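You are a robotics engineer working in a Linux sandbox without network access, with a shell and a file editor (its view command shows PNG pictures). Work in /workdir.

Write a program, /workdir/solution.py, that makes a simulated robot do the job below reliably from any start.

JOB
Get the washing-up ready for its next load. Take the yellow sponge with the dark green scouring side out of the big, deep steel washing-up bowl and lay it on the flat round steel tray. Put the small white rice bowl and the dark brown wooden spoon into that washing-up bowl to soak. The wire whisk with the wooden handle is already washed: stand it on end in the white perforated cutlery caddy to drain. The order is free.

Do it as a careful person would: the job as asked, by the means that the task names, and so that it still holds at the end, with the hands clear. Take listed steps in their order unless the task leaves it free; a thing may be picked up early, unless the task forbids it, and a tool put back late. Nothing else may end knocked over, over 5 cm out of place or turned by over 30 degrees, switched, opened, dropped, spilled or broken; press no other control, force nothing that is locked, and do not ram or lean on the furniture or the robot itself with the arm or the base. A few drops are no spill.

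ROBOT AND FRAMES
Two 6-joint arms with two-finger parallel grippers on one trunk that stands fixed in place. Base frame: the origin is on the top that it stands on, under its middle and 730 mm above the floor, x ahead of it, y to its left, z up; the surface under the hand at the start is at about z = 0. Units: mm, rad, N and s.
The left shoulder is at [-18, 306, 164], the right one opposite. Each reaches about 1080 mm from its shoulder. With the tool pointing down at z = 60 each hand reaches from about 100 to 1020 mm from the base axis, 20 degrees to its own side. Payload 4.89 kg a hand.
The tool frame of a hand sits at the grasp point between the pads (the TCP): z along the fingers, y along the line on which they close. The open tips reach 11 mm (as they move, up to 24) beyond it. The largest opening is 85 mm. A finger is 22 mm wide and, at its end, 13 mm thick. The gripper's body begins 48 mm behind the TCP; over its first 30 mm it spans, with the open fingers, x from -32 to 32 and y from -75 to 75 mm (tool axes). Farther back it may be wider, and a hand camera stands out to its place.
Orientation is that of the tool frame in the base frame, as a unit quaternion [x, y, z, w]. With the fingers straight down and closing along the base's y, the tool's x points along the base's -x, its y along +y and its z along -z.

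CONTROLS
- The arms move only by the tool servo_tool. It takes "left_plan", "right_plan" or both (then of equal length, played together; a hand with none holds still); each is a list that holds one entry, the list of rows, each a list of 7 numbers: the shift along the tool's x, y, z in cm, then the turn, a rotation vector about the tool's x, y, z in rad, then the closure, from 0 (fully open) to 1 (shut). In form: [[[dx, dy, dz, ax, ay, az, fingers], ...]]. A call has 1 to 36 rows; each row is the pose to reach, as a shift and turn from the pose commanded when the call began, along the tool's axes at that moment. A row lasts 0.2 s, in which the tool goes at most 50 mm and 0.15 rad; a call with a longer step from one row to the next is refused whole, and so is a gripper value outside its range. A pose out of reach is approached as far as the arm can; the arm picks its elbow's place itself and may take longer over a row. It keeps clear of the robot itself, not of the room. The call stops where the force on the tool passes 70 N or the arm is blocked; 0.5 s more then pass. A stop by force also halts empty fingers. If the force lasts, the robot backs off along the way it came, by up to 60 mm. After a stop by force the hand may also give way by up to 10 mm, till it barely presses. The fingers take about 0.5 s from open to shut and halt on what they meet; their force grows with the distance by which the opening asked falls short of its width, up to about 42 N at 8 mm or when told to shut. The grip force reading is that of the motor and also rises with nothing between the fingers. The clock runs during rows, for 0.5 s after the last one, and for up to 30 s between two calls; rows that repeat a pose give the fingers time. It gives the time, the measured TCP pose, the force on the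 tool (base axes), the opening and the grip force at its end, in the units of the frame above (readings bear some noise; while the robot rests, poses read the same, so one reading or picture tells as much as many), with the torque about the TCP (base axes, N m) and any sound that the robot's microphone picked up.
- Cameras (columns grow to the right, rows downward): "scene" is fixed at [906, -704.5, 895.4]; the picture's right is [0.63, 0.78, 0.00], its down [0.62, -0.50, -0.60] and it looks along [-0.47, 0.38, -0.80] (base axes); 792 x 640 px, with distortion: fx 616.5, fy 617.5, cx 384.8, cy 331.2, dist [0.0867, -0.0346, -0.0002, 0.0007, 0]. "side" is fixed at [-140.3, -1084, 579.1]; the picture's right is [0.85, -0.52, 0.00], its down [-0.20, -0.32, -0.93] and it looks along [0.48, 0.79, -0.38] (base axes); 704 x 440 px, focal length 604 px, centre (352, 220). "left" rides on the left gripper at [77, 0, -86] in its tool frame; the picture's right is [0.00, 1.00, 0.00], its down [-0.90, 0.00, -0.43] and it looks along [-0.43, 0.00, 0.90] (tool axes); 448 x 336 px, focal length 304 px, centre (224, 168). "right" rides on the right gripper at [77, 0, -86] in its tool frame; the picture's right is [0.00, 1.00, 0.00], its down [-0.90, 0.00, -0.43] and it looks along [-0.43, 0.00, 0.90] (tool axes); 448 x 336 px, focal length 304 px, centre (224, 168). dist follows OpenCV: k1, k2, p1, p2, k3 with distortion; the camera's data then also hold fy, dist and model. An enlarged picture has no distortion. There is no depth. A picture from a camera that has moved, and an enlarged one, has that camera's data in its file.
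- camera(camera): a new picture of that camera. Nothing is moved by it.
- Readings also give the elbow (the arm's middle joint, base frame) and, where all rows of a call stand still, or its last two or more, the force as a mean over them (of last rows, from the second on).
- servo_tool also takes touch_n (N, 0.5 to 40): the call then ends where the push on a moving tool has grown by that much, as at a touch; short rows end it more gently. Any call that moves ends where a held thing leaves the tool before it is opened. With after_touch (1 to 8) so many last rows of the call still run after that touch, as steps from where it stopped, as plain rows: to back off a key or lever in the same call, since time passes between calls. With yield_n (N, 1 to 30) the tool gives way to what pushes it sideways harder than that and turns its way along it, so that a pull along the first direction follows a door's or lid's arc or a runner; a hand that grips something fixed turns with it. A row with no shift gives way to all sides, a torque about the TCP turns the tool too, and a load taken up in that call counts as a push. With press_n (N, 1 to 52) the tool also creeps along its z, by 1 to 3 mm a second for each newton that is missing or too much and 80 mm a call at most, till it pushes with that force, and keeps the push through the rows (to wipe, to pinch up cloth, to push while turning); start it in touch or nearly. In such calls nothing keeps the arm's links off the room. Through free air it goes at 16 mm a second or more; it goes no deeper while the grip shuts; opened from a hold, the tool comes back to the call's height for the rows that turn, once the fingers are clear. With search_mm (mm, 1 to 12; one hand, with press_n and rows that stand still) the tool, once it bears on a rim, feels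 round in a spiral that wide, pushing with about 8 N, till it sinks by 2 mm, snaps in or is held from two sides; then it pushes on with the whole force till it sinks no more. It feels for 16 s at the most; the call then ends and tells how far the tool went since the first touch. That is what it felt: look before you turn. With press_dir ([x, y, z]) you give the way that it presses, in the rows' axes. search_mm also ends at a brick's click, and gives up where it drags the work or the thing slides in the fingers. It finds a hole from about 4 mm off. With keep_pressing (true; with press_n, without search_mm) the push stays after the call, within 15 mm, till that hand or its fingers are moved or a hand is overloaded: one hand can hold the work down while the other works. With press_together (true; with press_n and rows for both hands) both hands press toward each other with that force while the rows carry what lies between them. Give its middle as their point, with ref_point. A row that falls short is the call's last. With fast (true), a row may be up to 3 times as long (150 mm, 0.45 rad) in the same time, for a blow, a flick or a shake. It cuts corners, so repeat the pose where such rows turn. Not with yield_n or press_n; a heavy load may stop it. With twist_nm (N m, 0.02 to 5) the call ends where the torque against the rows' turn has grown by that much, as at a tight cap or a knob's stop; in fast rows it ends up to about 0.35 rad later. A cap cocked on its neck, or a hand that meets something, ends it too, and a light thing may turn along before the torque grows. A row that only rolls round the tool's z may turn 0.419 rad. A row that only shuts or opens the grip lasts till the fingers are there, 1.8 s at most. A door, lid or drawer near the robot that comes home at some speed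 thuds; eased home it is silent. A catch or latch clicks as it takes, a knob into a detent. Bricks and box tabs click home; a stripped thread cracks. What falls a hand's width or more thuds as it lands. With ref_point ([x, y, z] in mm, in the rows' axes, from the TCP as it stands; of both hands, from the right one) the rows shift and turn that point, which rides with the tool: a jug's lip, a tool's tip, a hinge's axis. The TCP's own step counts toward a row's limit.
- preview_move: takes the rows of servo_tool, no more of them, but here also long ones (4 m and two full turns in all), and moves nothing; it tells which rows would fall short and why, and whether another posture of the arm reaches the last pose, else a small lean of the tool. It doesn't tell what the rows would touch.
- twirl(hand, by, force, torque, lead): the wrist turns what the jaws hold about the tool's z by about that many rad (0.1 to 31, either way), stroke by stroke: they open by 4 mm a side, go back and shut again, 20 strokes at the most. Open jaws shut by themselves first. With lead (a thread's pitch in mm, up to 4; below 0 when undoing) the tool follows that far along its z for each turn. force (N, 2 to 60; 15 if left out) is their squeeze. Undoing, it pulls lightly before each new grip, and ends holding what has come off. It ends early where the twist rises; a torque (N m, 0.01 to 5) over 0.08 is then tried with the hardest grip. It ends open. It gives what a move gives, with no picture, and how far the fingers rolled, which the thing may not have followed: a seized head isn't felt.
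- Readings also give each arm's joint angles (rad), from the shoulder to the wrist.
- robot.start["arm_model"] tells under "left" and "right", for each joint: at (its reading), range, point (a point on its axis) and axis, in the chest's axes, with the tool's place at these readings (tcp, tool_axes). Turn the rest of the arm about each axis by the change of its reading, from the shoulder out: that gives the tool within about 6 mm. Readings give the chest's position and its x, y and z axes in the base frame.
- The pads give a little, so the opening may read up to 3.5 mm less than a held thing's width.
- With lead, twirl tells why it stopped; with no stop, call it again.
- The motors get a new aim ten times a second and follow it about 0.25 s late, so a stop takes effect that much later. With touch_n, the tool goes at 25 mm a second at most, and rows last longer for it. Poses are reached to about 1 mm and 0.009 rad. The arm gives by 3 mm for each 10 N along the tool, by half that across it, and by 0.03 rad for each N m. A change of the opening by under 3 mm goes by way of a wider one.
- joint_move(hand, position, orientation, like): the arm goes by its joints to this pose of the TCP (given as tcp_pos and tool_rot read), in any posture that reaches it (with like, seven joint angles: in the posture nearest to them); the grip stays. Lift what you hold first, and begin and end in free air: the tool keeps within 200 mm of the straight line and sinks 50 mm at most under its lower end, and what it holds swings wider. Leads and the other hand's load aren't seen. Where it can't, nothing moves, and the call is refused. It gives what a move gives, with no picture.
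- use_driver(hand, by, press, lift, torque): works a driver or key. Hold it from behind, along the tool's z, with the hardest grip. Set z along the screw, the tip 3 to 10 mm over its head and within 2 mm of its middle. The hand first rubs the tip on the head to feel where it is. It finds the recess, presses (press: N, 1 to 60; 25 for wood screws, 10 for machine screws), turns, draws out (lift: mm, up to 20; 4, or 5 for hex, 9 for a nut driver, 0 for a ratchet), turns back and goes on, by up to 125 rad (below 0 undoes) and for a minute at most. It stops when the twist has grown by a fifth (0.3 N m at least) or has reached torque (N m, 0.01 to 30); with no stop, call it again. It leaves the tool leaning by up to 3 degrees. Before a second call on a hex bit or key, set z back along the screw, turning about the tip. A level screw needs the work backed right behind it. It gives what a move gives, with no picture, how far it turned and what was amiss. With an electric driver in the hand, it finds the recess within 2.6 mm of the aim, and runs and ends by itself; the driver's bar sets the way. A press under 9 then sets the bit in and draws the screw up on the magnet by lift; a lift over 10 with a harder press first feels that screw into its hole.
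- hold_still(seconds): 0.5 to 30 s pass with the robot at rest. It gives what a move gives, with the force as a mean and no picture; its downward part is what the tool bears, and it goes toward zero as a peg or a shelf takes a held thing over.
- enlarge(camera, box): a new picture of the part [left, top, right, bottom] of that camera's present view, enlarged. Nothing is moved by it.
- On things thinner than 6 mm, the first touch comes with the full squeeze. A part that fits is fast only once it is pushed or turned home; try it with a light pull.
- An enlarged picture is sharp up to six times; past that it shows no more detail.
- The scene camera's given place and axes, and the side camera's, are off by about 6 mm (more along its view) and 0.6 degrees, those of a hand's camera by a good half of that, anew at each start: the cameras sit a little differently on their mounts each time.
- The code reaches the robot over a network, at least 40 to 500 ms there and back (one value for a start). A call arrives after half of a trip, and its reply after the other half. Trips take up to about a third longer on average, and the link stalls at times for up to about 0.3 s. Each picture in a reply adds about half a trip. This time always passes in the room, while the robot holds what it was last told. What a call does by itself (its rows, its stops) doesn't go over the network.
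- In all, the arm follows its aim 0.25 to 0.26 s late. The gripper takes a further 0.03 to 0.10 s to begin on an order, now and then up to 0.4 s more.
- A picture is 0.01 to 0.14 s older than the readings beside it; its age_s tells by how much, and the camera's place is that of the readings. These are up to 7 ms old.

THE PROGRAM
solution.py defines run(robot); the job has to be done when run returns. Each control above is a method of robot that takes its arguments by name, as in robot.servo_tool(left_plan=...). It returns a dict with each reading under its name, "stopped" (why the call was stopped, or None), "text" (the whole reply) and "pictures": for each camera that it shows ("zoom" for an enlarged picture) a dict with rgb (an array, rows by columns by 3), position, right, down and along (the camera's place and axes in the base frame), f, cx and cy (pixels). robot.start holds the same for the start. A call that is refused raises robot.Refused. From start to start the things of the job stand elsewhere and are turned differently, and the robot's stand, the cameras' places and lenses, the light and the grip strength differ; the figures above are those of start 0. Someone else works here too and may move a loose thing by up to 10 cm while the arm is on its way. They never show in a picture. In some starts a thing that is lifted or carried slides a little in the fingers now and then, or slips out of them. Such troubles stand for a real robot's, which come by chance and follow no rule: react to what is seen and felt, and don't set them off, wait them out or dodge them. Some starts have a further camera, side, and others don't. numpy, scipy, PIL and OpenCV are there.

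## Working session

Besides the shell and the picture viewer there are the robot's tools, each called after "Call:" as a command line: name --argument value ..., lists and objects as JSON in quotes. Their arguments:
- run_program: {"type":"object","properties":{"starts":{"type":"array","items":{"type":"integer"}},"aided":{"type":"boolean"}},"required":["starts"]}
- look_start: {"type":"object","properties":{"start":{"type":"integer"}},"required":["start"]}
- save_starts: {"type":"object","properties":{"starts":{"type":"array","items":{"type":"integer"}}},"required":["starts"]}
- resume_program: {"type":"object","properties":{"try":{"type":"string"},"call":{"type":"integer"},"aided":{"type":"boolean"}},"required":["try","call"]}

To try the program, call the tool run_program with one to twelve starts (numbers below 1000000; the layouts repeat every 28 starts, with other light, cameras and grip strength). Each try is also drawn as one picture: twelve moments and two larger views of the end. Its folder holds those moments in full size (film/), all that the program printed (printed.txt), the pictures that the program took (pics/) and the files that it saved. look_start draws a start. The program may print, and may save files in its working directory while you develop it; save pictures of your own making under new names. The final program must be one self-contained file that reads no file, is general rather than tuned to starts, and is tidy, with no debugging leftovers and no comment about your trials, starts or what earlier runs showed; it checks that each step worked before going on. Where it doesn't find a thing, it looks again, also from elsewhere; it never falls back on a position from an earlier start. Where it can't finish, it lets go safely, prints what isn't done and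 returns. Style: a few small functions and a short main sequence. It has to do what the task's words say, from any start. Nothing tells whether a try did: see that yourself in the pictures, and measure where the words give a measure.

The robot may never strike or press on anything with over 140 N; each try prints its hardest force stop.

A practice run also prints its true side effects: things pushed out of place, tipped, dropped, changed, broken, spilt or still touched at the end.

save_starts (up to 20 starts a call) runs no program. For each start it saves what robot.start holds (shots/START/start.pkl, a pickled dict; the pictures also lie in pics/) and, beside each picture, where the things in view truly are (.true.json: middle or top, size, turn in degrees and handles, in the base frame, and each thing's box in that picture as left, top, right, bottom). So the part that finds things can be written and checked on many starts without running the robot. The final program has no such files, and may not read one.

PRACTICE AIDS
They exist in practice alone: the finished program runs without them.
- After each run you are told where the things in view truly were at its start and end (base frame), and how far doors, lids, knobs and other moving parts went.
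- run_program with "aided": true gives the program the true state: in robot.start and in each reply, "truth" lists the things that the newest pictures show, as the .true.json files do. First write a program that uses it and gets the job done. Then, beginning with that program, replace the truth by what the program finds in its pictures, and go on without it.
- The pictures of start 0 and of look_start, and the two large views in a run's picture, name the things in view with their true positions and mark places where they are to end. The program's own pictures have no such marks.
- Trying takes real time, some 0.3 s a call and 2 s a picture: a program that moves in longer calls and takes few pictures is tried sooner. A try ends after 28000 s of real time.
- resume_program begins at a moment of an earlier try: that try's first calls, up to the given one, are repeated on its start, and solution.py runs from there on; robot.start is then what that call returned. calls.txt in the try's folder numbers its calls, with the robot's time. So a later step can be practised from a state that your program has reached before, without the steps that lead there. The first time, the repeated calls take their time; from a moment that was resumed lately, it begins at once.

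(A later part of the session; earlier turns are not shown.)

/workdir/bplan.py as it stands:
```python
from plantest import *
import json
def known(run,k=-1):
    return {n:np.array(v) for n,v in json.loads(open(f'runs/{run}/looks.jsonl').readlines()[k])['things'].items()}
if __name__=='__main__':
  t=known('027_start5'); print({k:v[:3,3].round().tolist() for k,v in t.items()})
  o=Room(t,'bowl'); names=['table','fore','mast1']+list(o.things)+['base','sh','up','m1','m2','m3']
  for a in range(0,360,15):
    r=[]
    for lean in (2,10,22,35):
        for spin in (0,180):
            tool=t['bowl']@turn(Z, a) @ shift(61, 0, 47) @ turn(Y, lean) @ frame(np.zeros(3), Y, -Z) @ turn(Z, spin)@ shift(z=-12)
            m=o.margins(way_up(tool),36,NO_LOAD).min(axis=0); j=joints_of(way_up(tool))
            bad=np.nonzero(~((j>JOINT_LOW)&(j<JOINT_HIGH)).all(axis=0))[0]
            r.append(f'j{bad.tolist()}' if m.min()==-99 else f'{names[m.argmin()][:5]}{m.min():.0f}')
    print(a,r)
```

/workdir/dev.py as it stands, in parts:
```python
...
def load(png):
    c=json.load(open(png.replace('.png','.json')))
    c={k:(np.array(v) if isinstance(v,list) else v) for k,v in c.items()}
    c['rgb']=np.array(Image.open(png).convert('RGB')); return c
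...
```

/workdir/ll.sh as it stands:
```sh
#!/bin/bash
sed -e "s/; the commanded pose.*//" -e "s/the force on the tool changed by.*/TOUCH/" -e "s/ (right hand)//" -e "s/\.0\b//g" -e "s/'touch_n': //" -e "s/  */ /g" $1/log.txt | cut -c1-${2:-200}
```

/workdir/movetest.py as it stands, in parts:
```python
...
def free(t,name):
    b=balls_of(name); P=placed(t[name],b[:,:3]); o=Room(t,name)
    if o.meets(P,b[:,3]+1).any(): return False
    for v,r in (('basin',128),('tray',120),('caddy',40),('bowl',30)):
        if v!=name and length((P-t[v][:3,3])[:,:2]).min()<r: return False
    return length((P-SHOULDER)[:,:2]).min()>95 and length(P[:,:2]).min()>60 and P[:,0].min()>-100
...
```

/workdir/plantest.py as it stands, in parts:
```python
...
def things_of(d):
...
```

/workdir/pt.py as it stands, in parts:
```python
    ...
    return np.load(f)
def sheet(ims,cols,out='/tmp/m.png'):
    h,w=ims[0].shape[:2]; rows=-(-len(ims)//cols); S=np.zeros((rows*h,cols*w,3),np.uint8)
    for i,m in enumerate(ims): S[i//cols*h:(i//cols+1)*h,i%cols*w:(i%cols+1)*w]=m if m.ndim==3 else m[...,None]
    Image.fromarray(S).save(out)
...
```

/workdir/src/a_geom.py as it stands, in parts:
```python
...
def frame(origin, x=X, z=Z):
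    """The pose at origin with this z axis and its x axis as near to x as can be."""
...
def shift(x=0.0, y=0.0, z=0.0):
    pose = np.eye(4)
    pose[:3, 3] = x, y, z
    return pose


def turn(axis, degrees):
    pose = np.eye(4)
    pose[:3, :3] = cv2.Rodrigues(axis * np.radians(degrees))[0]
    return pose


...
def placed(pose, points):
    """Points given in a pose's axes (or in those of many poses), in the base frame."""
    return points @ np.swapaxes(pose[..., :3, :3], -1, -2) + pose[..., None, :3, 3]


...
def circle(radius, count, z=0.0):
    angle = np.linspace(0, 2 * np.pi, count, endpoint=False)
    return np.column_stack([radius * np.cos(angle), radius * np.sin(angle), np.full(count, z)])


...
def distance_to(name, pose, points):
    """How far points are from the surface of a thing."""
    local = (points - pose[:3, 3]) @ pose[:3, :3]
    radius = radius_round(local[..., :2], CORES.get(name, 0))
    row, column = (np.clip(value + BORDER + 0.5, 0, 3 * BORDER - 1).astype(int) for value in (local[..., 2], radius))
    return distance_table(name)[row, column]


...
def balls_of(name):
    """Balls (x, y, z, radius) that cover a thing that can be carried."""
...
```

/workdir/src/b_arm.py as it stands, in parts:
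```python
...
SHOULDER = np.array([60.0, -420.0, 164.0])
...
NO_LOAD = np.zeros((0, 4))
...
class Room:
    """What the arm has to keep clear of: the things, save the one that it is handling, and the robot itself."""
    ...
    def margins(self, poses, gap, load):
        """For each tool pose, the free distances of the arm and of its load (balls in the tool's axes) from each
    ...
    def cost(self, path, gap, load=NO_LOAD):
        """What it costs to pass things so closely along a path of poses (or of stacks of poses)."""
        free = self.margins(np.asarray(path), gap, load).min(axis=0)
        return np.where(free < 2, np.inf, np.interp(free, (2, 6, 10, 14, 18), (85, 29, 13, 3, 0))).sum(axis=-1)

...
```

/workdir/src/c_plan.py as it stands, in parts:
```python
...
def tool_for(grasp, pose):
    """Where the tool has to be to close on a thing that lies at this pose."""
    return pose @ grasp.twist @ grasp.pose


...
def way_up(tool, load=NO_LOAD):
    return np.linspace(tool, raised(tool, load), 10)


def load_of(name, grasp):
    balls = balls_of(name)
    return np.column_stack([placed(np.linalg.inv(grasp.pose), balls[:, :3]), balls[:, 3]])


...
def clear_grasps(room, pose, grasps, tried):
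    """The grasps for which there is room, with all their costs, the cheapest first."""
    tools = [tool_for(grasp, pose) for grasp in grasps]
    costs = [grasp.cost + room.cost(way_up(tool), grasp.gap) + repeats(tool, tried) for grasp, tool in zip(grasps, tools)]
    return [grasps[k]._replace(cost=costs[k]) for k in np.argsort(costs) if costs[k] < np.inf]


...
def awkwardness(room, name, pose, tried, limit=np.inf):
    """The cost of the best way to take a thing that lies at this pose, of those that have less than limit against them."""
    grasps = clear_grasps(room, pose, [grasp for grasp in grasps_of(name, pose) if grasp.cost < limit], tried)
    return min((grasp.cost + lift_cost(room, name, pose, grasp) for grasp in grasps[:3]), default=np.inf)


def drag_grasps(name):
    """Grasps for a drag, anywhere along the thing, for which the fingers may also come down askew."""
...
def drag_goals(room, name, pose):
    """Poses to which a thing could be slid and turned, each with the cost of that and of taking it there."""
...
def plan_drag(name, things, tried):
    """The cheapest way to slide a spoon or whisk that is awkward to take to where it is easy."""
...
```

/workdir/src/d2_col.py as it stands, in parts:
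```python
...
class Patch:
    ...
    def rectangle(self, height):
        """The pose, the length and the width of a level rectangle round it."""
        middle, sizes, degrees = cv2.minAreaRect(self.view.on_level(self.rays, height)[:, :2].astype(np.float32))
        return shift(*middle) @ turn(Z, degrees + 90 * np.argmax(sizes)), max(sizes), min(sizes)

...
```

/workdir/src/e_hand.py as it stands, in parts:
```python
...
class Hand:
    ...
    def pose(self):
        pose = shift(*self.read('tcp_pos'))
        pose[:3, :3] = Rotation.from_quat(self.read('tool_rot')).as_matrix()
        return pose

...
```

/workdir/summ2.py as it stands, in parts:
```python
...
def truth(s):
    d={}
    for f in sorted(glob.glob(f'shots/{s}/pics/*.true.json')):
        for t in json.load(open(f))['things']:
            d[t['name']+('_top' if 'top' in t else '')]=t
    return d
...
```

```bash
cd /workdir && for s in 0 8; do echo -- $s; ./ll.sh runs/030_start$s 220 | grep -E "TRIAL|press_n|force on|passed|70" | grep -E "TRIAL|press_n|stopped" | cut -c1-220; done; ./ll.sh runs/030_start0 260 | grep -n -B6 -A6 -i "over\|passe\|70 N" | head -60
```

```text
-- 0
TRIAL no room spoon (0, 0, 15)
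 68.8 10 {'press_n': 3, 'press_dir': [-0.5019375313512358, 0.0024501427917638435, 0.8649004054926366]} [246.9, -467, 26.3] F [0.8, 0, 0.1] gap 0.1 30.3 
TRIAL spoon (0, 0, 15) pitch 30 force 3 touch 4.8 asked [28. 29. 0.] got [-1. 1. -0.] turn [ 0. -0. 0.]
TRIAL no room spoon (0, 0, 30)
 93.1 8 {'press_n': 3, 'press_dir': [-0.499476848286003, -1.0002900841271645e-05, 0.8663272348981205]} [297.7, -377.7, 30.3] F [3.2, -2, 7.6] gap 0 32.3 
TRIAL spoon (0, 0, 176) pitch 30 force 3 touch 5 asked [-21. 21. 0.] got [-19. 20. -0.] turn [-0. 0. 4.]
 117.2 10 {'press_n': 3, 'press_dir': [0.0019315402934101684, 0.0005178767453346103, 0.9999980004758868]} [392.6, -150.2, 41.5] F [0.3, 0.6, 0.3] gap 0.3 33.8 stopped in row 9: the force on the tool passed its limit at 7
TRIAL whisk (0, 0, 15) pitch 0 force 3 touch 0.6 asked [ 0. 40. 0.] got [-4. 10. -0.] turn [-0. -0. 0.]
 140.1 10 {'press_n': 3, 'press_dir': [-0.5035968919010885, -0.0005044055420558302, 0.8639386066397383]} [401.3, -188.7, 36.8] F [0.5, 1.5, 3] gap 0.3 32.2 
TRIAL whisk (0, 0, 15) pitch 30 force 3 touch 6.1 asked [ 0. -40. 0.] got [ 2. -45. 0.] turn [ 0. 0. 10.]
TRIAL no room whisk (0, 0, 15)
TRIAL no room whisk (0, 0, 150)
TRIAL sponge flat False [24.01573494 27.43963501 41.00086606]
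-- 8
 65.9 10 {'press_n': 3, 'press_dir': [-0.0005099413567439747, -0.0019337776155742097, 0.9999980002299739]} [346.5, 66, 28.3] F [-0.5, -1.2, 1.7] gap 0 32.2 
TRIAL spoon (0, 0, 15) pitch 0 force 3 touch -1 asked [-1. 40. 0.] got [-0. 10. 0.] turn [-0. -0. -0.]
 87.3 10 {'press_n': 3, 'press_dir': [-0.5022600582343839, -0.00024806127113397025, 0.8647165849964943]} [331.7, 8.3, 26.1] F [-0.9, 1.6, 2.1] gap 0.1 29.5 
TRIAL spoon (0, 0, 15) pitch 30 force 3 touch 6.6 asked [ 1. -40. 0.] got [ 2. -3. -0.] turn [-0. -0. -0.]
 109.1 8 {'press_n': 3, 'press_dir': [0.0008865753874264396, -0.004384845764901421, 0.9999899935057852]} [318.4, 17.2, 27.6] F [0.4, 0.4, 0.1] gap 0 32.7 
TRIAL spoon (0, 0, 30) pitch 0 force 3 touch -0.7 asked [-30. -0. 0.] got [-12. 1. 0.] turn [-0. -0. 0.]
 130.5 8 {'press_n': 3, 'press_dir': [-0.49819277168698983, -0.004137667479994417, 0.8670564237387667]} [360.6, -107.7, 33.1] F [-0.3, -0.3, -0.4] gap 0 32.3 
TRIAL spoon (0, 0, 176) pitch 30 force 3 touch 11.8 asked [30. 1. 0.] got [12. -1. -0.] turn [0. 0. 1.]
TRIAL no room whisk (0, 0, 15)
 156.3 10 {'press_n': 3, 'press_dir': [-0.49937844503335604, 0.0007114905727498982, 0.8663836692927864]} [510.5, -24.9, 32.2] F [0.7, -0.8, 2] gap 0 26.3 
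TRIAL whisk (0, 0, 15) pitch 30 force 3 touch 2.5 asked [-18. -36. 0.] got [-9. -5. 0.] turn [ 0. -0. -2.]
 181.9 8 {'press_n': 3, 'press_dir': [0.003727125591928763, 0.002472746769524397, 0.9999899969790876]} [475.5, 31.6, 41.7] F [0.6, 1.2, 2.8] gap 0.1 32.4 
TRIAL whisk (0, 0, 15) pitch 0 force 3 touch 0.6 asked [-26. 14. 0.] got [-4. 1. -0.] turn [-0. 0. 0.]
 203.7 8 {'press_n': 3, 'press_dir': [-0.49802504445776535, -0.0009747183674367887, 0.8671620984665698]} [448.5, -95.8, 26.2] F [-2.3, 1.8, 4.3] gap 0 27.8 
TRIAL whisk (0, 0, 150) pitch 30 force 3 touch 1.1 asked [ 26. -14. 0.] got [ 35. -11. 0.] turn [-0. 0. 22.]
TRIAL sponge flat False [20.74982717 29.63395633 41.00160314]
53- PIC 9 [ 241. -427. 323.] mount [-1 1 -1]
54- see spoon 11.3 [237, -420, 3] yaw 50
55-TRIAL spoon (0, 0, 176) pitch 30 force 3 touch 5 asked [-21. 21. 0.] got [-19. 20. -0.] turn [-0. 0. 4.]
56- 105.6 14 [393.7, -178.3, 194.1] F [-0.2, -0.6, -0.3] gap 0.3 33.8 
57- 112.2 29 {4} [394.2, -176.7, 50.1] F [0.4, -0.3, 0.2] gap 0.3 33.9 
58- 114.7 18 {3} [393, -176.7, 41.4] F [0.7, -0.1, 0] gap 0.3 33.7 stopped in row 9: TOUCH
59: 117.2 10 {'press_n': 3, 'press_dir': [0.0019315402934101684, 0.0005178767453346103, 0.9999980004758868]} [392.6, -150.2, 41.5] F [0.3, 0.6, 0.3] gap 0.3 33.8 stopped in row 9: the force on the tool passed its limit at 70 N (the reading 
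60- 119.9 9 [391.9, -149.3, 191.2] F [-1.4, -0.6, 0.6] gap 0.3 33.4 
61-== locate whisk
62- 123 8 [422.3, -169.3, 228.6] F [0.3, 0.8, -0.7] gap 85.3 0.1 
63- PIC 10 [ 395. -187. 340.] mount [-1 1 -1]
64- see tray 1.1 [582, -200, 0] yaw 0
65- see caddy 1.6 [304, -218, 0] yaw 66
```

```bash
cd /workdir && grep -n "passed its limit" runs/030_start0/log.txt; grep -n "70\|force" runs/030_start0/calls.txt runs/030_start0/printed.txt | head; grep -rn "passed its limit" runs/*/log.txt | cut -c1-260
```

```text
59:   117.2 10 {'press_n': 3, 'press_dir': [0.0019315402934101684, 0.0005178767453346103, 0.9999980004758868]} [392.6, -150.2, 41.5] F [0.3, 0.6, 0.3] gap 0.3 33.8 stopped in row 9 (right hand): the force on the tool passed its limit at 70 N (the reading 
runs/030_start0/calls.txt:50:50 170.3 s camera
runs/016_start6/log.txt:118:   150.7 8  [440.2, -245.5, 64.6] F [0.5, 0.1, 0.0] gap 31.8 0.0 stopped in row 4 (right hand): the force on the tool passed its limit  
runs/023_start27/log.txt:155:   264.4 3  [323.8, -245.5, 24.3] F [0.4, -0.4, 1.8] gap 15.6 9.0 stopped in row 2 (right hand): the force on the tool passed its limit at 70 N (the reading 
runs/030_start0/log.txt:59:   117.2 10 {'press_n': 3, 'press_dir': [0.0019315402934101684, 0.0005178767453346103, 0.9999980004758868]} [392.6, -150.2, 41.5] F [0.3, 0.6, 0.3] gap 0.3 33.8 stopped in row 9 (right hand): the force on the tool passed its limit at
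```

```bash
cd /workdir && export OMP_NUM_THREADS=1 OPENBLAS_NUM_THREADS=1 && cat > hardcases.py <<'E'
"""Collect random shifts of the spoon/whisk for which no direct grasp exists -> /workdir/hard.pkl"""
from movetest import *
import pickle
def one(a):
    s,name,seed=a; rng=np.random.default_rng([s,seed,len(name),ord(name[0]),7]); t0=things_of(truth(s))
    t0['sponge']=shift(*t0['tray'][:2,3],19)@turn(X,-90)
    if name!='spoon': t0['spoon']=shift(*t0['basin'][:2,3],5)@frame((-100,28,0),Z,X)
    if name=='whisk': t0['bowl']=shift(*t0['basin'][:2,3],5)@shift(0,-18)
    for _ in range(100):
        t=dict(t0); an=rng.uniform(0,6.283); d=rng.uniform(55,100)*np.array([np.cos(an),np.sin(an),0])
        t[name]=shift(*d)@t[name]
        if free(t,name): break
    room=Room(t,name); cost=awkwardness(room,name,t[name],[]); n=-1
    if cost>140: n=len(clear_grasps(room,t[name],[*drag_grasps(name)],[]))
    return a,t,cost,n
if __name__=='__main__':
    from multiprocessing import Pool
    with Pool(2) as p: R=p.map(one,[(s,n,k) for k in range(20) for s in range(28) for n in ('spoon','whisk')],8)
    pickle.dump(R,open('hard.pkl','wb'))
    for name in ('spoon','whisk'):
        r=[x for x in R if x[0][1]==name]; print(name,len(r),'awkward',sum(x[2]>45 for x in r),'>140',sum(x[2]>140 for x in r),'inf',sum(x[2]==np.inf for x in r),'no drag grasp',sum(x[3]==0 for x in r),'few',sum(0<x[3]<6 for x in r))
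E
time python3 hardcases.py
```

```text
Still running in the background as job /tmp/bash_jobs.1000/fc223e3127fe (pid 3139).
```

```bash
cd /workdir && for s in 45 33 12 25; do echo "--- $s"; ./ll.sh runs/029_start$s 200 | grep -E "see sponge|PLAN.*sponge|RETRY in advance.*sponge|DROP sponge|== take sponge|see tray|== advance sp" | awk '/advance spoon/{exit} {print}' | tail -16 | cut -c1-130; done
```

```text
--- 45
 see tray 2.7 [586, -102, 0] yaw 0
 see sponge 4.6 [821, -231, 24] yaw 34
 see sponge 8.8 [822, -236, 24] yaw -147
 PLAN plan_carry sponge 22 ([24, -6, 0], 85, 'skew', 0, 12, 'tilt', 0, [569, -119, 23]) 0.4s
== take sponge
 see sponge 2 [818, -236, 24] yaw 34
!! RETRY in advance the sponge has moved
== advance sponge 3
 see tray 2.7 [586, -102, 0] yaw 0
 see sponge 4.7 [821, -231, 24] yaw 34
 see sponge 3.6 [822, -236, 24] yaw -146
 PLAN plan_carry sponge 24 ([-24, -6, 0], 85, 'skew', 0, 12, 'tilt', 0, [603, -85, 23]) 0.4s
== take sponge
 see sponge 2.3 [823, -234, 24] yaw -146
 see tray 1.8 [586, -102, 0] yaw 0
 see sponge 6 [585, -104, 24] yaw -135
--- 33
 see tray 1.6 [580, -102, 0] yaw 0
 see tray 1.7 [582, -102, 0] yaw 0
 see tray 2.2 [584, -102, 0] yaw 0
 see sponge 4.1 [644, -421, 41] yaw 0
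== advance sponge 0
 see tray 2.7 [584, -100, 0] yaw 0
 see sponge 2.5 [645, -421, 41] yaw 0
 PLAN plan_carry sponge 15 ([0, 0, 39], 60, 'skew', 0, 0, 'tilt', 0, [572, -100, 63]) 0.4s
== take sponge
 see sponge 1.3 [645, -423, 41] yaw -0
** DROP sponge 0.79 [600.9, -135.7, 262]
== advance sponge 1
 see tray 2.6 [588, -104, 0] yaw 0
 see sponge 1.6 [683, -123, 24] yaw -102
 see tray 1.8 [590, -104, 0] yaw 0
 see sponge 1.5 [681, -121, 24] yaw -102
--- 12
 see tray 1.4 [584, -106, 0] yaw 0
 see tray 1.7 [586, -104, 0] yaw 0
 see tray 2.3 [586, -106, 0] yaw 0
 see sponge 4.7 [644, -427, 41] yaw -0
== advance sponge 0
 see tray 2.7 [584, -106, 0] yaw 0
 see sponge 3.2 [642, -424, 41] yaw 0
 PLAN plan_carry sponge 16 ([0, 0, 39], 60, 'skew', 0, 0, 'tilt', 0, [572, -103, 63]) 0.4s
== take sponge
 see sponge 2 [644, -424, 41] yaw -0
** DROP sponge 0.7 [619.9, -168.4, 255.9]
== advance sponge 1
 see tray 2.2 [586, -104, 0] yaw 0
 see sponge 16.1 [603, -99, 24] yaw -106
 see tray 1.7 [586, -106, 0] yaw 0
 see sponge 8 [603, -99, 24] yaw 73
--- 25
 see sponge 3.9 [647, -423, 41] yaw -1
== advance sponge 0
 see tray 2.8 [590, -54, 0] yaw 0
 see sponge 3.1 [646, -424, 41] yaw 0
 PLAN plan_carry sponge 14 ([0, 0, 39], 60, 'skew', 0, 0, 'tilt', 0, [578, -57, 63]) 0.4s
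== take sponge
 see sponge 1.7 [646, -423, 41] yaw -0
** DROP sponge 0.4 [667.7, -268.7, 237.9]
== advance sponge 1
 see tray 2.8 [590, -52, 0] yaw 0
 see sponge 4.8 [806, -257, 24] yaw -178
 PLAN plan_carry sponge 19 ([-12, -6, 0], 85, 'skew', 0, 7, 'tilt', 0, [602, -49, 23]) 0.4s
== take sponge
 see sponge 2.5 [807, -256, 24] yaw -178
 see tray 2 [590, -54, 0] yaw 0
 see sponge 8.5 [587, -56, 24] yaw 15
```

```bash
cd /workdir && export OMP_NUM_THREADS=1 OPENBLAS_NUM_THREADS=1 && cat /tmp/bash_jobs.1000/fc223e3127fe/stdout /tmp/bash_jobs.1000/fc223e3127fe/stderr; cat > drawhard.py <<'E'
from plantest import *
import pickle,cv2
from PIL import Image
def draw(t,name,label,extra=()):
    im=np.full((300,320,3),255,np.uint8); f=lambda p:(int((p[0]+150)/3),int((150-p[1])/3))
    for n,r in (('basin',167),('basin',131),('tray',149),('tray',135),('bowl',67),('cup',45)): cv2.circle(im,f(t[n][:3,3]),int(r/3),(90,90,90),1)
    cv2.polylines(im,[np.array([f(p) for p in placed(t['caddy'],np.array([[41,41,0],[41,-41,0],[-41,-41,0],[-41,41,0.]]))])],True,(0,0,255),1)
    cv2.circle(im,f(SHOULDER),25,(0,0,0),-1); cv2.circle(im,f((0,0)),17,(0,0,0),-1)
    for n in ('spoon','whisk'):
        b=balls_of(n)
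        for p,r in zip(placed(t[n],b[:,:3]),b[:,3]): cv2.circle(im,f(p),max(1,int(r/3)),(255,0,0) if n==name else (150,150,0),-1)
    for p in extra: cv2.circle(im,f(p),2,(0,160,0),-1)
    cv2.putText(im,label,(2,12),0,.45,(255,0,255),1); cv2.rectangle(im,(0,0),(319,299),(0,0,0)); return im
def sheet(ims,cols=6):
    rows=-(-len(ims)//cols); S=np.zeros((rows*300,cols*320,3),np.uint8)
    for i,m in enumerate(ims): S[i//cols*300:(i//cols+1)*300,i%cols*320:(i%cols+1)*320]=m
    Image.fromarray(S).save('/tmp/m.png')
if __name__=='__main__':
    R=pickle.load(open('hard.pkl','rb')); H=[(k,x) for k,x in enumerate(R) if x[3]==0]
    sheet([draw(x[1],x[0][1],f'{k} {x[0]} {x[2]:.0f}') for k,x in H[:30]])
E
python3 drawhard.py
```

```text
spoon 560 awkward 182 >140 85 inf 79 no drag grasp 3 few 4
whisk 560 awkward 315 >140 287 inf 65 no drag grasp 2 few 6

real	12m48.788s
user	21m53.044s
sys	0m1.084s
```

View /tmp/m.png

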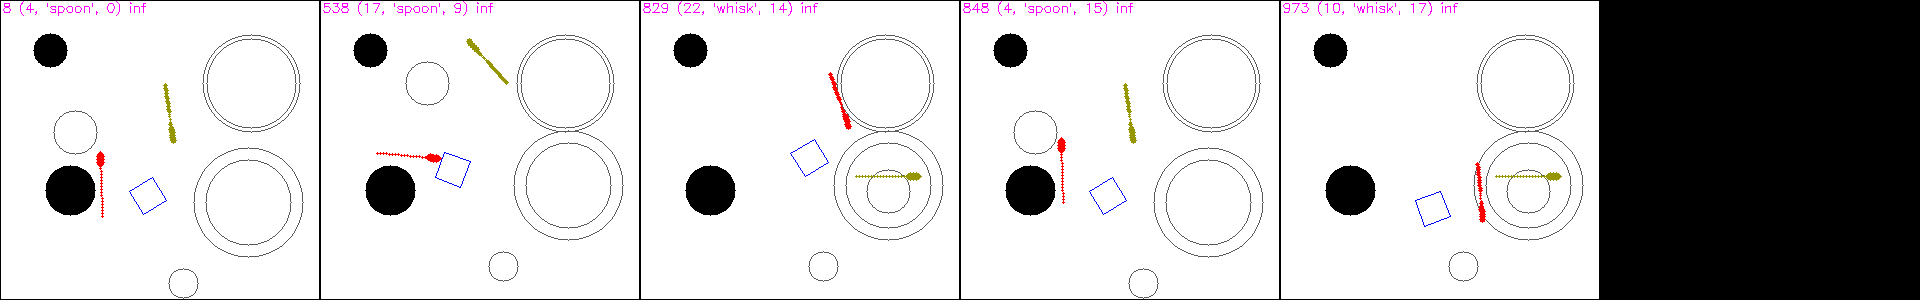

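```bash
cd /workdir && export OMP_NUM_THREADS=1 OPENBLAS_NUM_THREADS=1 && cat > /tmp/w.py <<'E'
import sys; sys.path.insert(0,'/workdir')
from bplan import *
for run,name in (('029_start2','whisk'),('029_start33','whisk'),('029_start25','spoon')):
    t=known(run); room=Room(t,name); pose=t[name]
    G=clear_grasps(room,pose,[*drag_grasps(name)],[]); b=balls_of(name)
    print(run,len(G),[(round(g.cost),g.pose[2,3].round()) for g in G[:5]],{n:(distance_to(n,p,placed(pose,b[:,:3]))-b[:,3]).min().round() for n,p in room.things.items() if n in('tray','basin','caddy')})
    names=['table','fore','mast1']+list(room.things)+['base','sh','up','m1','m2','m3']
    A=[*drag_grasps(name)]; M=[room.margins(way_up(tool_for(g,pose)),g.gap,NO_LOAD).min(0) for g in A]
    for k in np.argsort([-m.min() for m in M])[:5]:
        g=A[k]; print('   ',g.pose[:3,3].round(),g.gap,round(np.degrees(np.arcsin(g.twist[2,1]))),round(np.degrees(np.arccos(-tool_for(g,pose)[2,2]))),{n:int(v) for n,v in zip(names,M[k]) if v<8})
E
python3 /tmp/w.py
```

```text
029_start2 10 [(47, np.float64(12.0)), (47, np.float64(12.0)), (52, np.float64(9.0)), (52, np.float64(9.0)), (59, np.float64(6.0))] {'basin': np.float64(130.0), 'tray': np.float64(3.0), 'caddy': np.float64(117.0)}
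    [10.  0.  6.] 68 -52 36 {}
    [10.  0.  6.] 68 -52 36 {}
    [10.  0.  9.] 68 -52 18 {}
    [10.  0.  9.] 68 -52 18 {}
    [ 9.  0. 12.] 68 -52 0 {}
029_start33 20 [(56, np.float64(7.0)), (56, np.float64(7.0)), (57, np.float64(8.0)), (57, np.float64(8.0)), (60, np.float64(4.0))] {'basin': np.float64(25.0), 'tray': np.float64(137.0), 'caddy': np.float64(40.0)}
    [9. 0. 4.] 68 -52 54 {}
    [11.  0.  1.] 52 -38 54 {}
    [13.  0.  4.] 52 -38 36 {}
    [13.  0.  4.] 52 -38 36 {}
    [10.  0.  6.] 68 -52 36 {}
029_start25 0 [] {'basin': np.float64(32.0), 'tray': np.float64(24.0), 'caddy': np.float64(171.0)}
    [21.  0.  2.] 33 20 36 {'basin': -2, 'tray': -5}
    [21.  0.  2.] 33 20 36 {'basin': -2, 'tray': -5}
    [18.  0. 67.] 57 52 36 {'basin': -5, 'sponge': 6}
    [18.  0. 26.] 58 52 36 {'basin': -5, 'tray': -5}
    [18.  0. 26.] 58 52 36 {'basin': -4, 'tray': -5, 'sponge': 0}
```

```bash
cd /workdir && export OMP_NUM_THREADS=1 OPENBLAS_NUM_THREADS=1 && cat > hard2.py <<'E'
"""Of the cases without a direct grasp: those without a drag either -> hard2.pkl"""
from bplan import *
import pickle
def one(x):
    (s,name,seed),t,cost,n=x
    return plan_drag(name,t,[]).cost
if __name__=='__main__':
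    R=[x for x in pickle.load(open('hard.pkl','rb')) if x[2]==np.inf]
    from multiprocessing import Pool
    with Pool(2) as p: C=p.map(one,R,1)
    H=[(x[0],x[1],c) for x,c in zip(R,C)]+[((s,n,-1),known(f'029_start{s}'),np.inf) for s,n in ((2,'whisk'),(33,'whisk'),(25,'spoon'))]
    pickle.dump(H,open('hard2.pkl','wb')); print(np.sort(np.round(C)))
E
time python3 hard2.py
```

```text
Still running in the background as job /tmp/bash_jobs.1000/6d5a532e7300 (pid 3299).
```

```bash
cd /workdir && export OMP_NUM_THREADS=1 OPENBLAS_NUM_THREADS=1 && cat /tmp/bash_jobs.1000/6d5a532e7300/stdout; python3 - <<'E'
from drawhard import *
H=[(k,x) for k,x in enumerate(pickle.load(open('hard2.pkl','rb'))) if x[2]>200]
print(len(H))
sheet([draw(x[1],x[0][1],f'{k} {x[0]} {x[2]:.0f}') for k,x in H[:30]])
E
```

```text
[ 11.  13.  14.  17.  19.  20.  22.  22.  23.  24.  25.  25.  25.  26.
  26.  29.  29.  29.  29.  30.  33.  34.  34.  35.  36.  37.  38.  38.
  39.  41.  41.  44.  44.  44.  45.  46.  46.  46.  47.  48.  48.  48.
  49.  50.  50.  53.  53.  54.  55.  56.  58.  59.  60.  62.  66.  66.
  68.  69.  71.  72.  73.  75.  76.  76.  77.  77.  79.  81.  84.  86.
  88.  90.  91.  91.  93.  95.  96.  96.  98. 100. 101. 103. 104. 106.
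 107. 107. 107. 108. 108. 110. 112. 115. 120. 122. 123. 125. 125. 127.
 127. 155. 156. 177. 212. 216. 222. 245. 323.  inf  inf  inf  inf  inf
  inf  inf  inf  inf  inf  inf  inf  inf  inf  inf  inf  inf  inf  inf
  inf  inf  inf  inf  inf  inf  inf  inf  inf  inf  inf  inf  inf  inf
  inf  inf  inf  inf]
45
```

View /tmp/m.png

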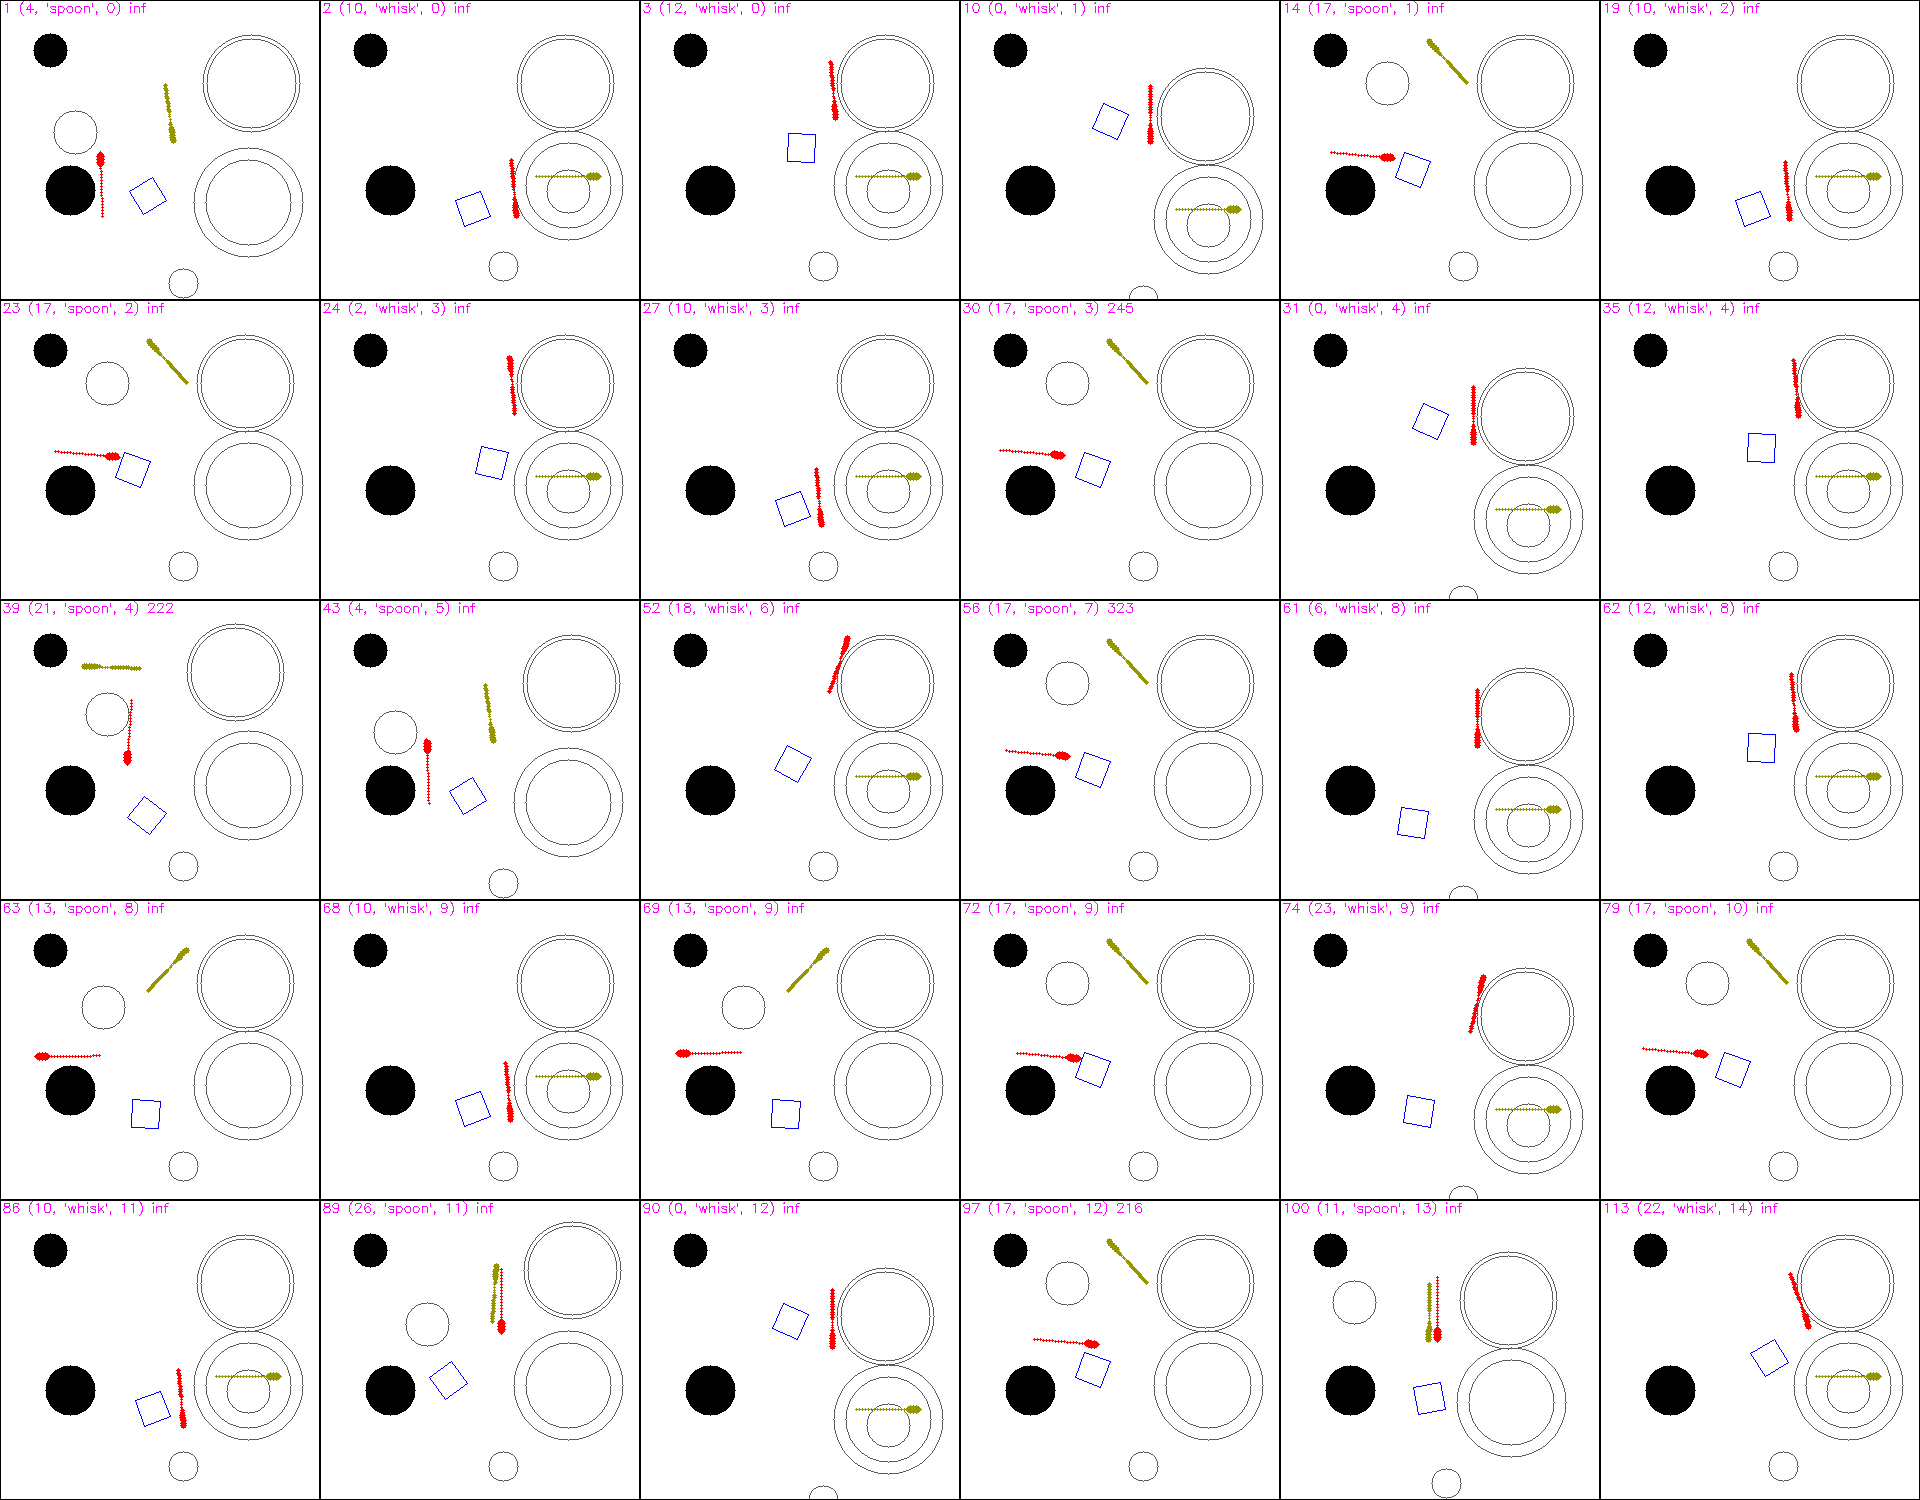

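```bash
cd /workdir && export OMP_NUM_THREADS=1 OPENBLAS_NUM_THREADS=1 && cat > hard3.py <<'E'
from bplan import *
import pickle
H=[(k,x) for k,x in enumerate(pickle.load(open('hard2.pkl','rb'))) if x[2]>200]
def one(a):
    k,((s,name,seed),t,c)=a; room=Room(t,name); pose=t[name]
    G=clear_grasps(room,pose,[*drag_grasps(name)],[])
    ok=[g for g in G if room.cost([tool_for(g,pose)],g.gap,load_of(name,g))<np.inf]
    goals=[c for c,g in drag_goals(room,name,pose)]
    return f"{k} {s} {name} grasps {len(G)} start-ok {len(ok)} in-top20 {sum(any(g is h for h in G[:20]) for g in ok)} goals {np.isfinite(goals).sum()} best {min(goals):.0f}  "+' '.join(f"{g.cost:.0f}@{g.pose[2,3]:.0f}/{np.degrees(np.arcsin(g.twist[2,1])):.0f}" for g in ok[:4])
if __name__=='__main__':
    from multiprocessing import Pool
    with Pool(2) as p:
        for l in p.imap(one,H): print(l,flush=True)
E
time python3 hard3.py
```

```text
1 4 spoon grasps 0 start-ok 0 in-top20 0 goals 3 best 36  
2 10 whisk grasps 2 start-ok 0 in-top20 0 goals 0 best inf  
3 12 whisk grasps 13 start-ok 0 in-top20 0 goals 29 best 22  
10 0 whisk grasps 36 start-ok 2 in-top20 0 goals 10 best 18  75@7/0 96@7/0
14 17 spoon grasps 1 start-ok 0 in-top20 0 goals 15 best 46  
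19 10 whisk grasps 8 start-ok 3 in-top20 3 goals 0 best inf  80@3/20 80@3/20 96@-1/20
23 17 spoon grasps 2 start-ok 0 in-top20 0 goals 21 best 44  
24 2 whisk grasps 23 start-ok 0 in-top20 0 goals 50 best 18  
27 10 whisk grasps 10 start-ok 9 in-top20 9 goals 0 best inf  41@3/20 41@3/20 46@20/20 49@-1/20
30 17 spoon grasps 12 start-ok 0 in-top20 0 goals 16 best 44  
31 0 whisk grasps 13 start-ok 0 in-top20 0 goals 10 best 18  
35 12 whisk grasps 5 start-ok 0 in-top20 0 goals 23 best 24  
39 21 spoon grasps 17 start-ok 4 in-top20 4 goals 63 best 18  175@176/-20 175@176/-20 191@179/-52 191@179/-52
43 4 spoon grasps 8 start-ok 0 in-top20 0 goals 17 best 34  
52 18 whisk grasps 6 start-ok 0 in-top20 0 goals 28 best 22  
56 17 spoon grasps 8 start-ok 0 in-top20 0 goals 15 best 44  
61 6 whisk grasps 2 start-ok 0 in-top20 0 goals 21 best 18  
62 12 whisk grasps 13 start-ok 0 in-top20 0 goals 18 best 28  
63 13 spoon grasps 1 start-ok 0 in-top20 0 goals 9 best 37  
68 10 whisk grasps 3 start-ok 0 in-top20 0 goals 0 best inf  
69 13 spoon grasps 1 start-ok 0 in-top20 0 goals 10 best 36  
72 17 spoon grasps 0 start-ok 0 in-top20 0 goals 20 best 44  
74 23 whisk grasps 8 start-ok 0 in-top20 0 goals 37 best 18  
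79 17 spoon grasps 12 start-ok 0 in-top20 0 goals 15 best 44  
86 10 whisk grasps 5 start-ok 4 in-top20 4 goals 0 best inf  50@-1/20 57@3/20 57@3/20 63@20/20
89 26 spoon grasps 38 start-ok 4 in-top20 0 goals 108 best 9  128@180/0 128@180/0 137@185/0 137@185/0
90 0 whisk grasps 19 start-ok 0 in-top20 0 goals 13 best 18  
97 17 spoon grasps 18 start-ok 11 in-top20 11 goals 40 best 20  54@26/-52 54@26/-52 56@5/-52 56@5/-52
100 11 spoon grasps 30 start-ok 0 in-top20 0 goals 105 best 12  
113 22 whisk grasps 0 start-ok 0 in-top20 0 goals 15 best 46  
114 1 whisk grasps 15 start-ok 0 in-top20 0 goals 50 best 18  
116 4 spoon grasps 0 start-ok 0 in-top20 0 goals 11 best 34  
118 11 spoon grasps 21 start-ok 0 in-top20 0 goals 99 best 9  
119 12 whisk grasps 19 start-ok 0 in-top20 0 goals 27 best 21  
121 2 whisk grasps 41 start-ok 3 in-top20 0 goals 53 best 10  119@169/0 121@164/0 121@164/0
125 2 whisk grasps 21 start-ok 0 in-top20 0 goals 42 best 18  
127 10 whisk grasps 0 start-ok 0 in-top20 0 goals 0 best inf  
128 12 whisk grasps 8 start-ok 0 in-top20 0 goals 26 best 20  
131 4 spoon grasps 8 start-ok 0 in-top20 0 goals 15 best 34  
135 17 spoon grasps 14 start-ok 10 in-top20 10 goals 42 best 20  56@5/-52 56@5/-52 61@62/52 62@26/-52
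137 1 whisk grasps 10 start-ok 0 in-top20 0 goals 42 best 18  
140 10 whisk grasps 4 start-ok 4 in-top20 4 goals 0 best inf  53@-1/20 69@3/20 69@3/20 71@20/20
144 2 whisk grasps 10 start-ok 0 in-top20 0 goals 50 best 18  
145 33 whisk grasps 20 start-ok 15 in-top20 15 goals 6 best 28  56@7/-20 56@7/-20 57@8/-38 57@8/-38
146 25 spoon grasps 0 start-ok 0 in-top20 0 goals 36 best 20  
real	2m31.023s
user	4m49.638s
sys	0m0.383s
```

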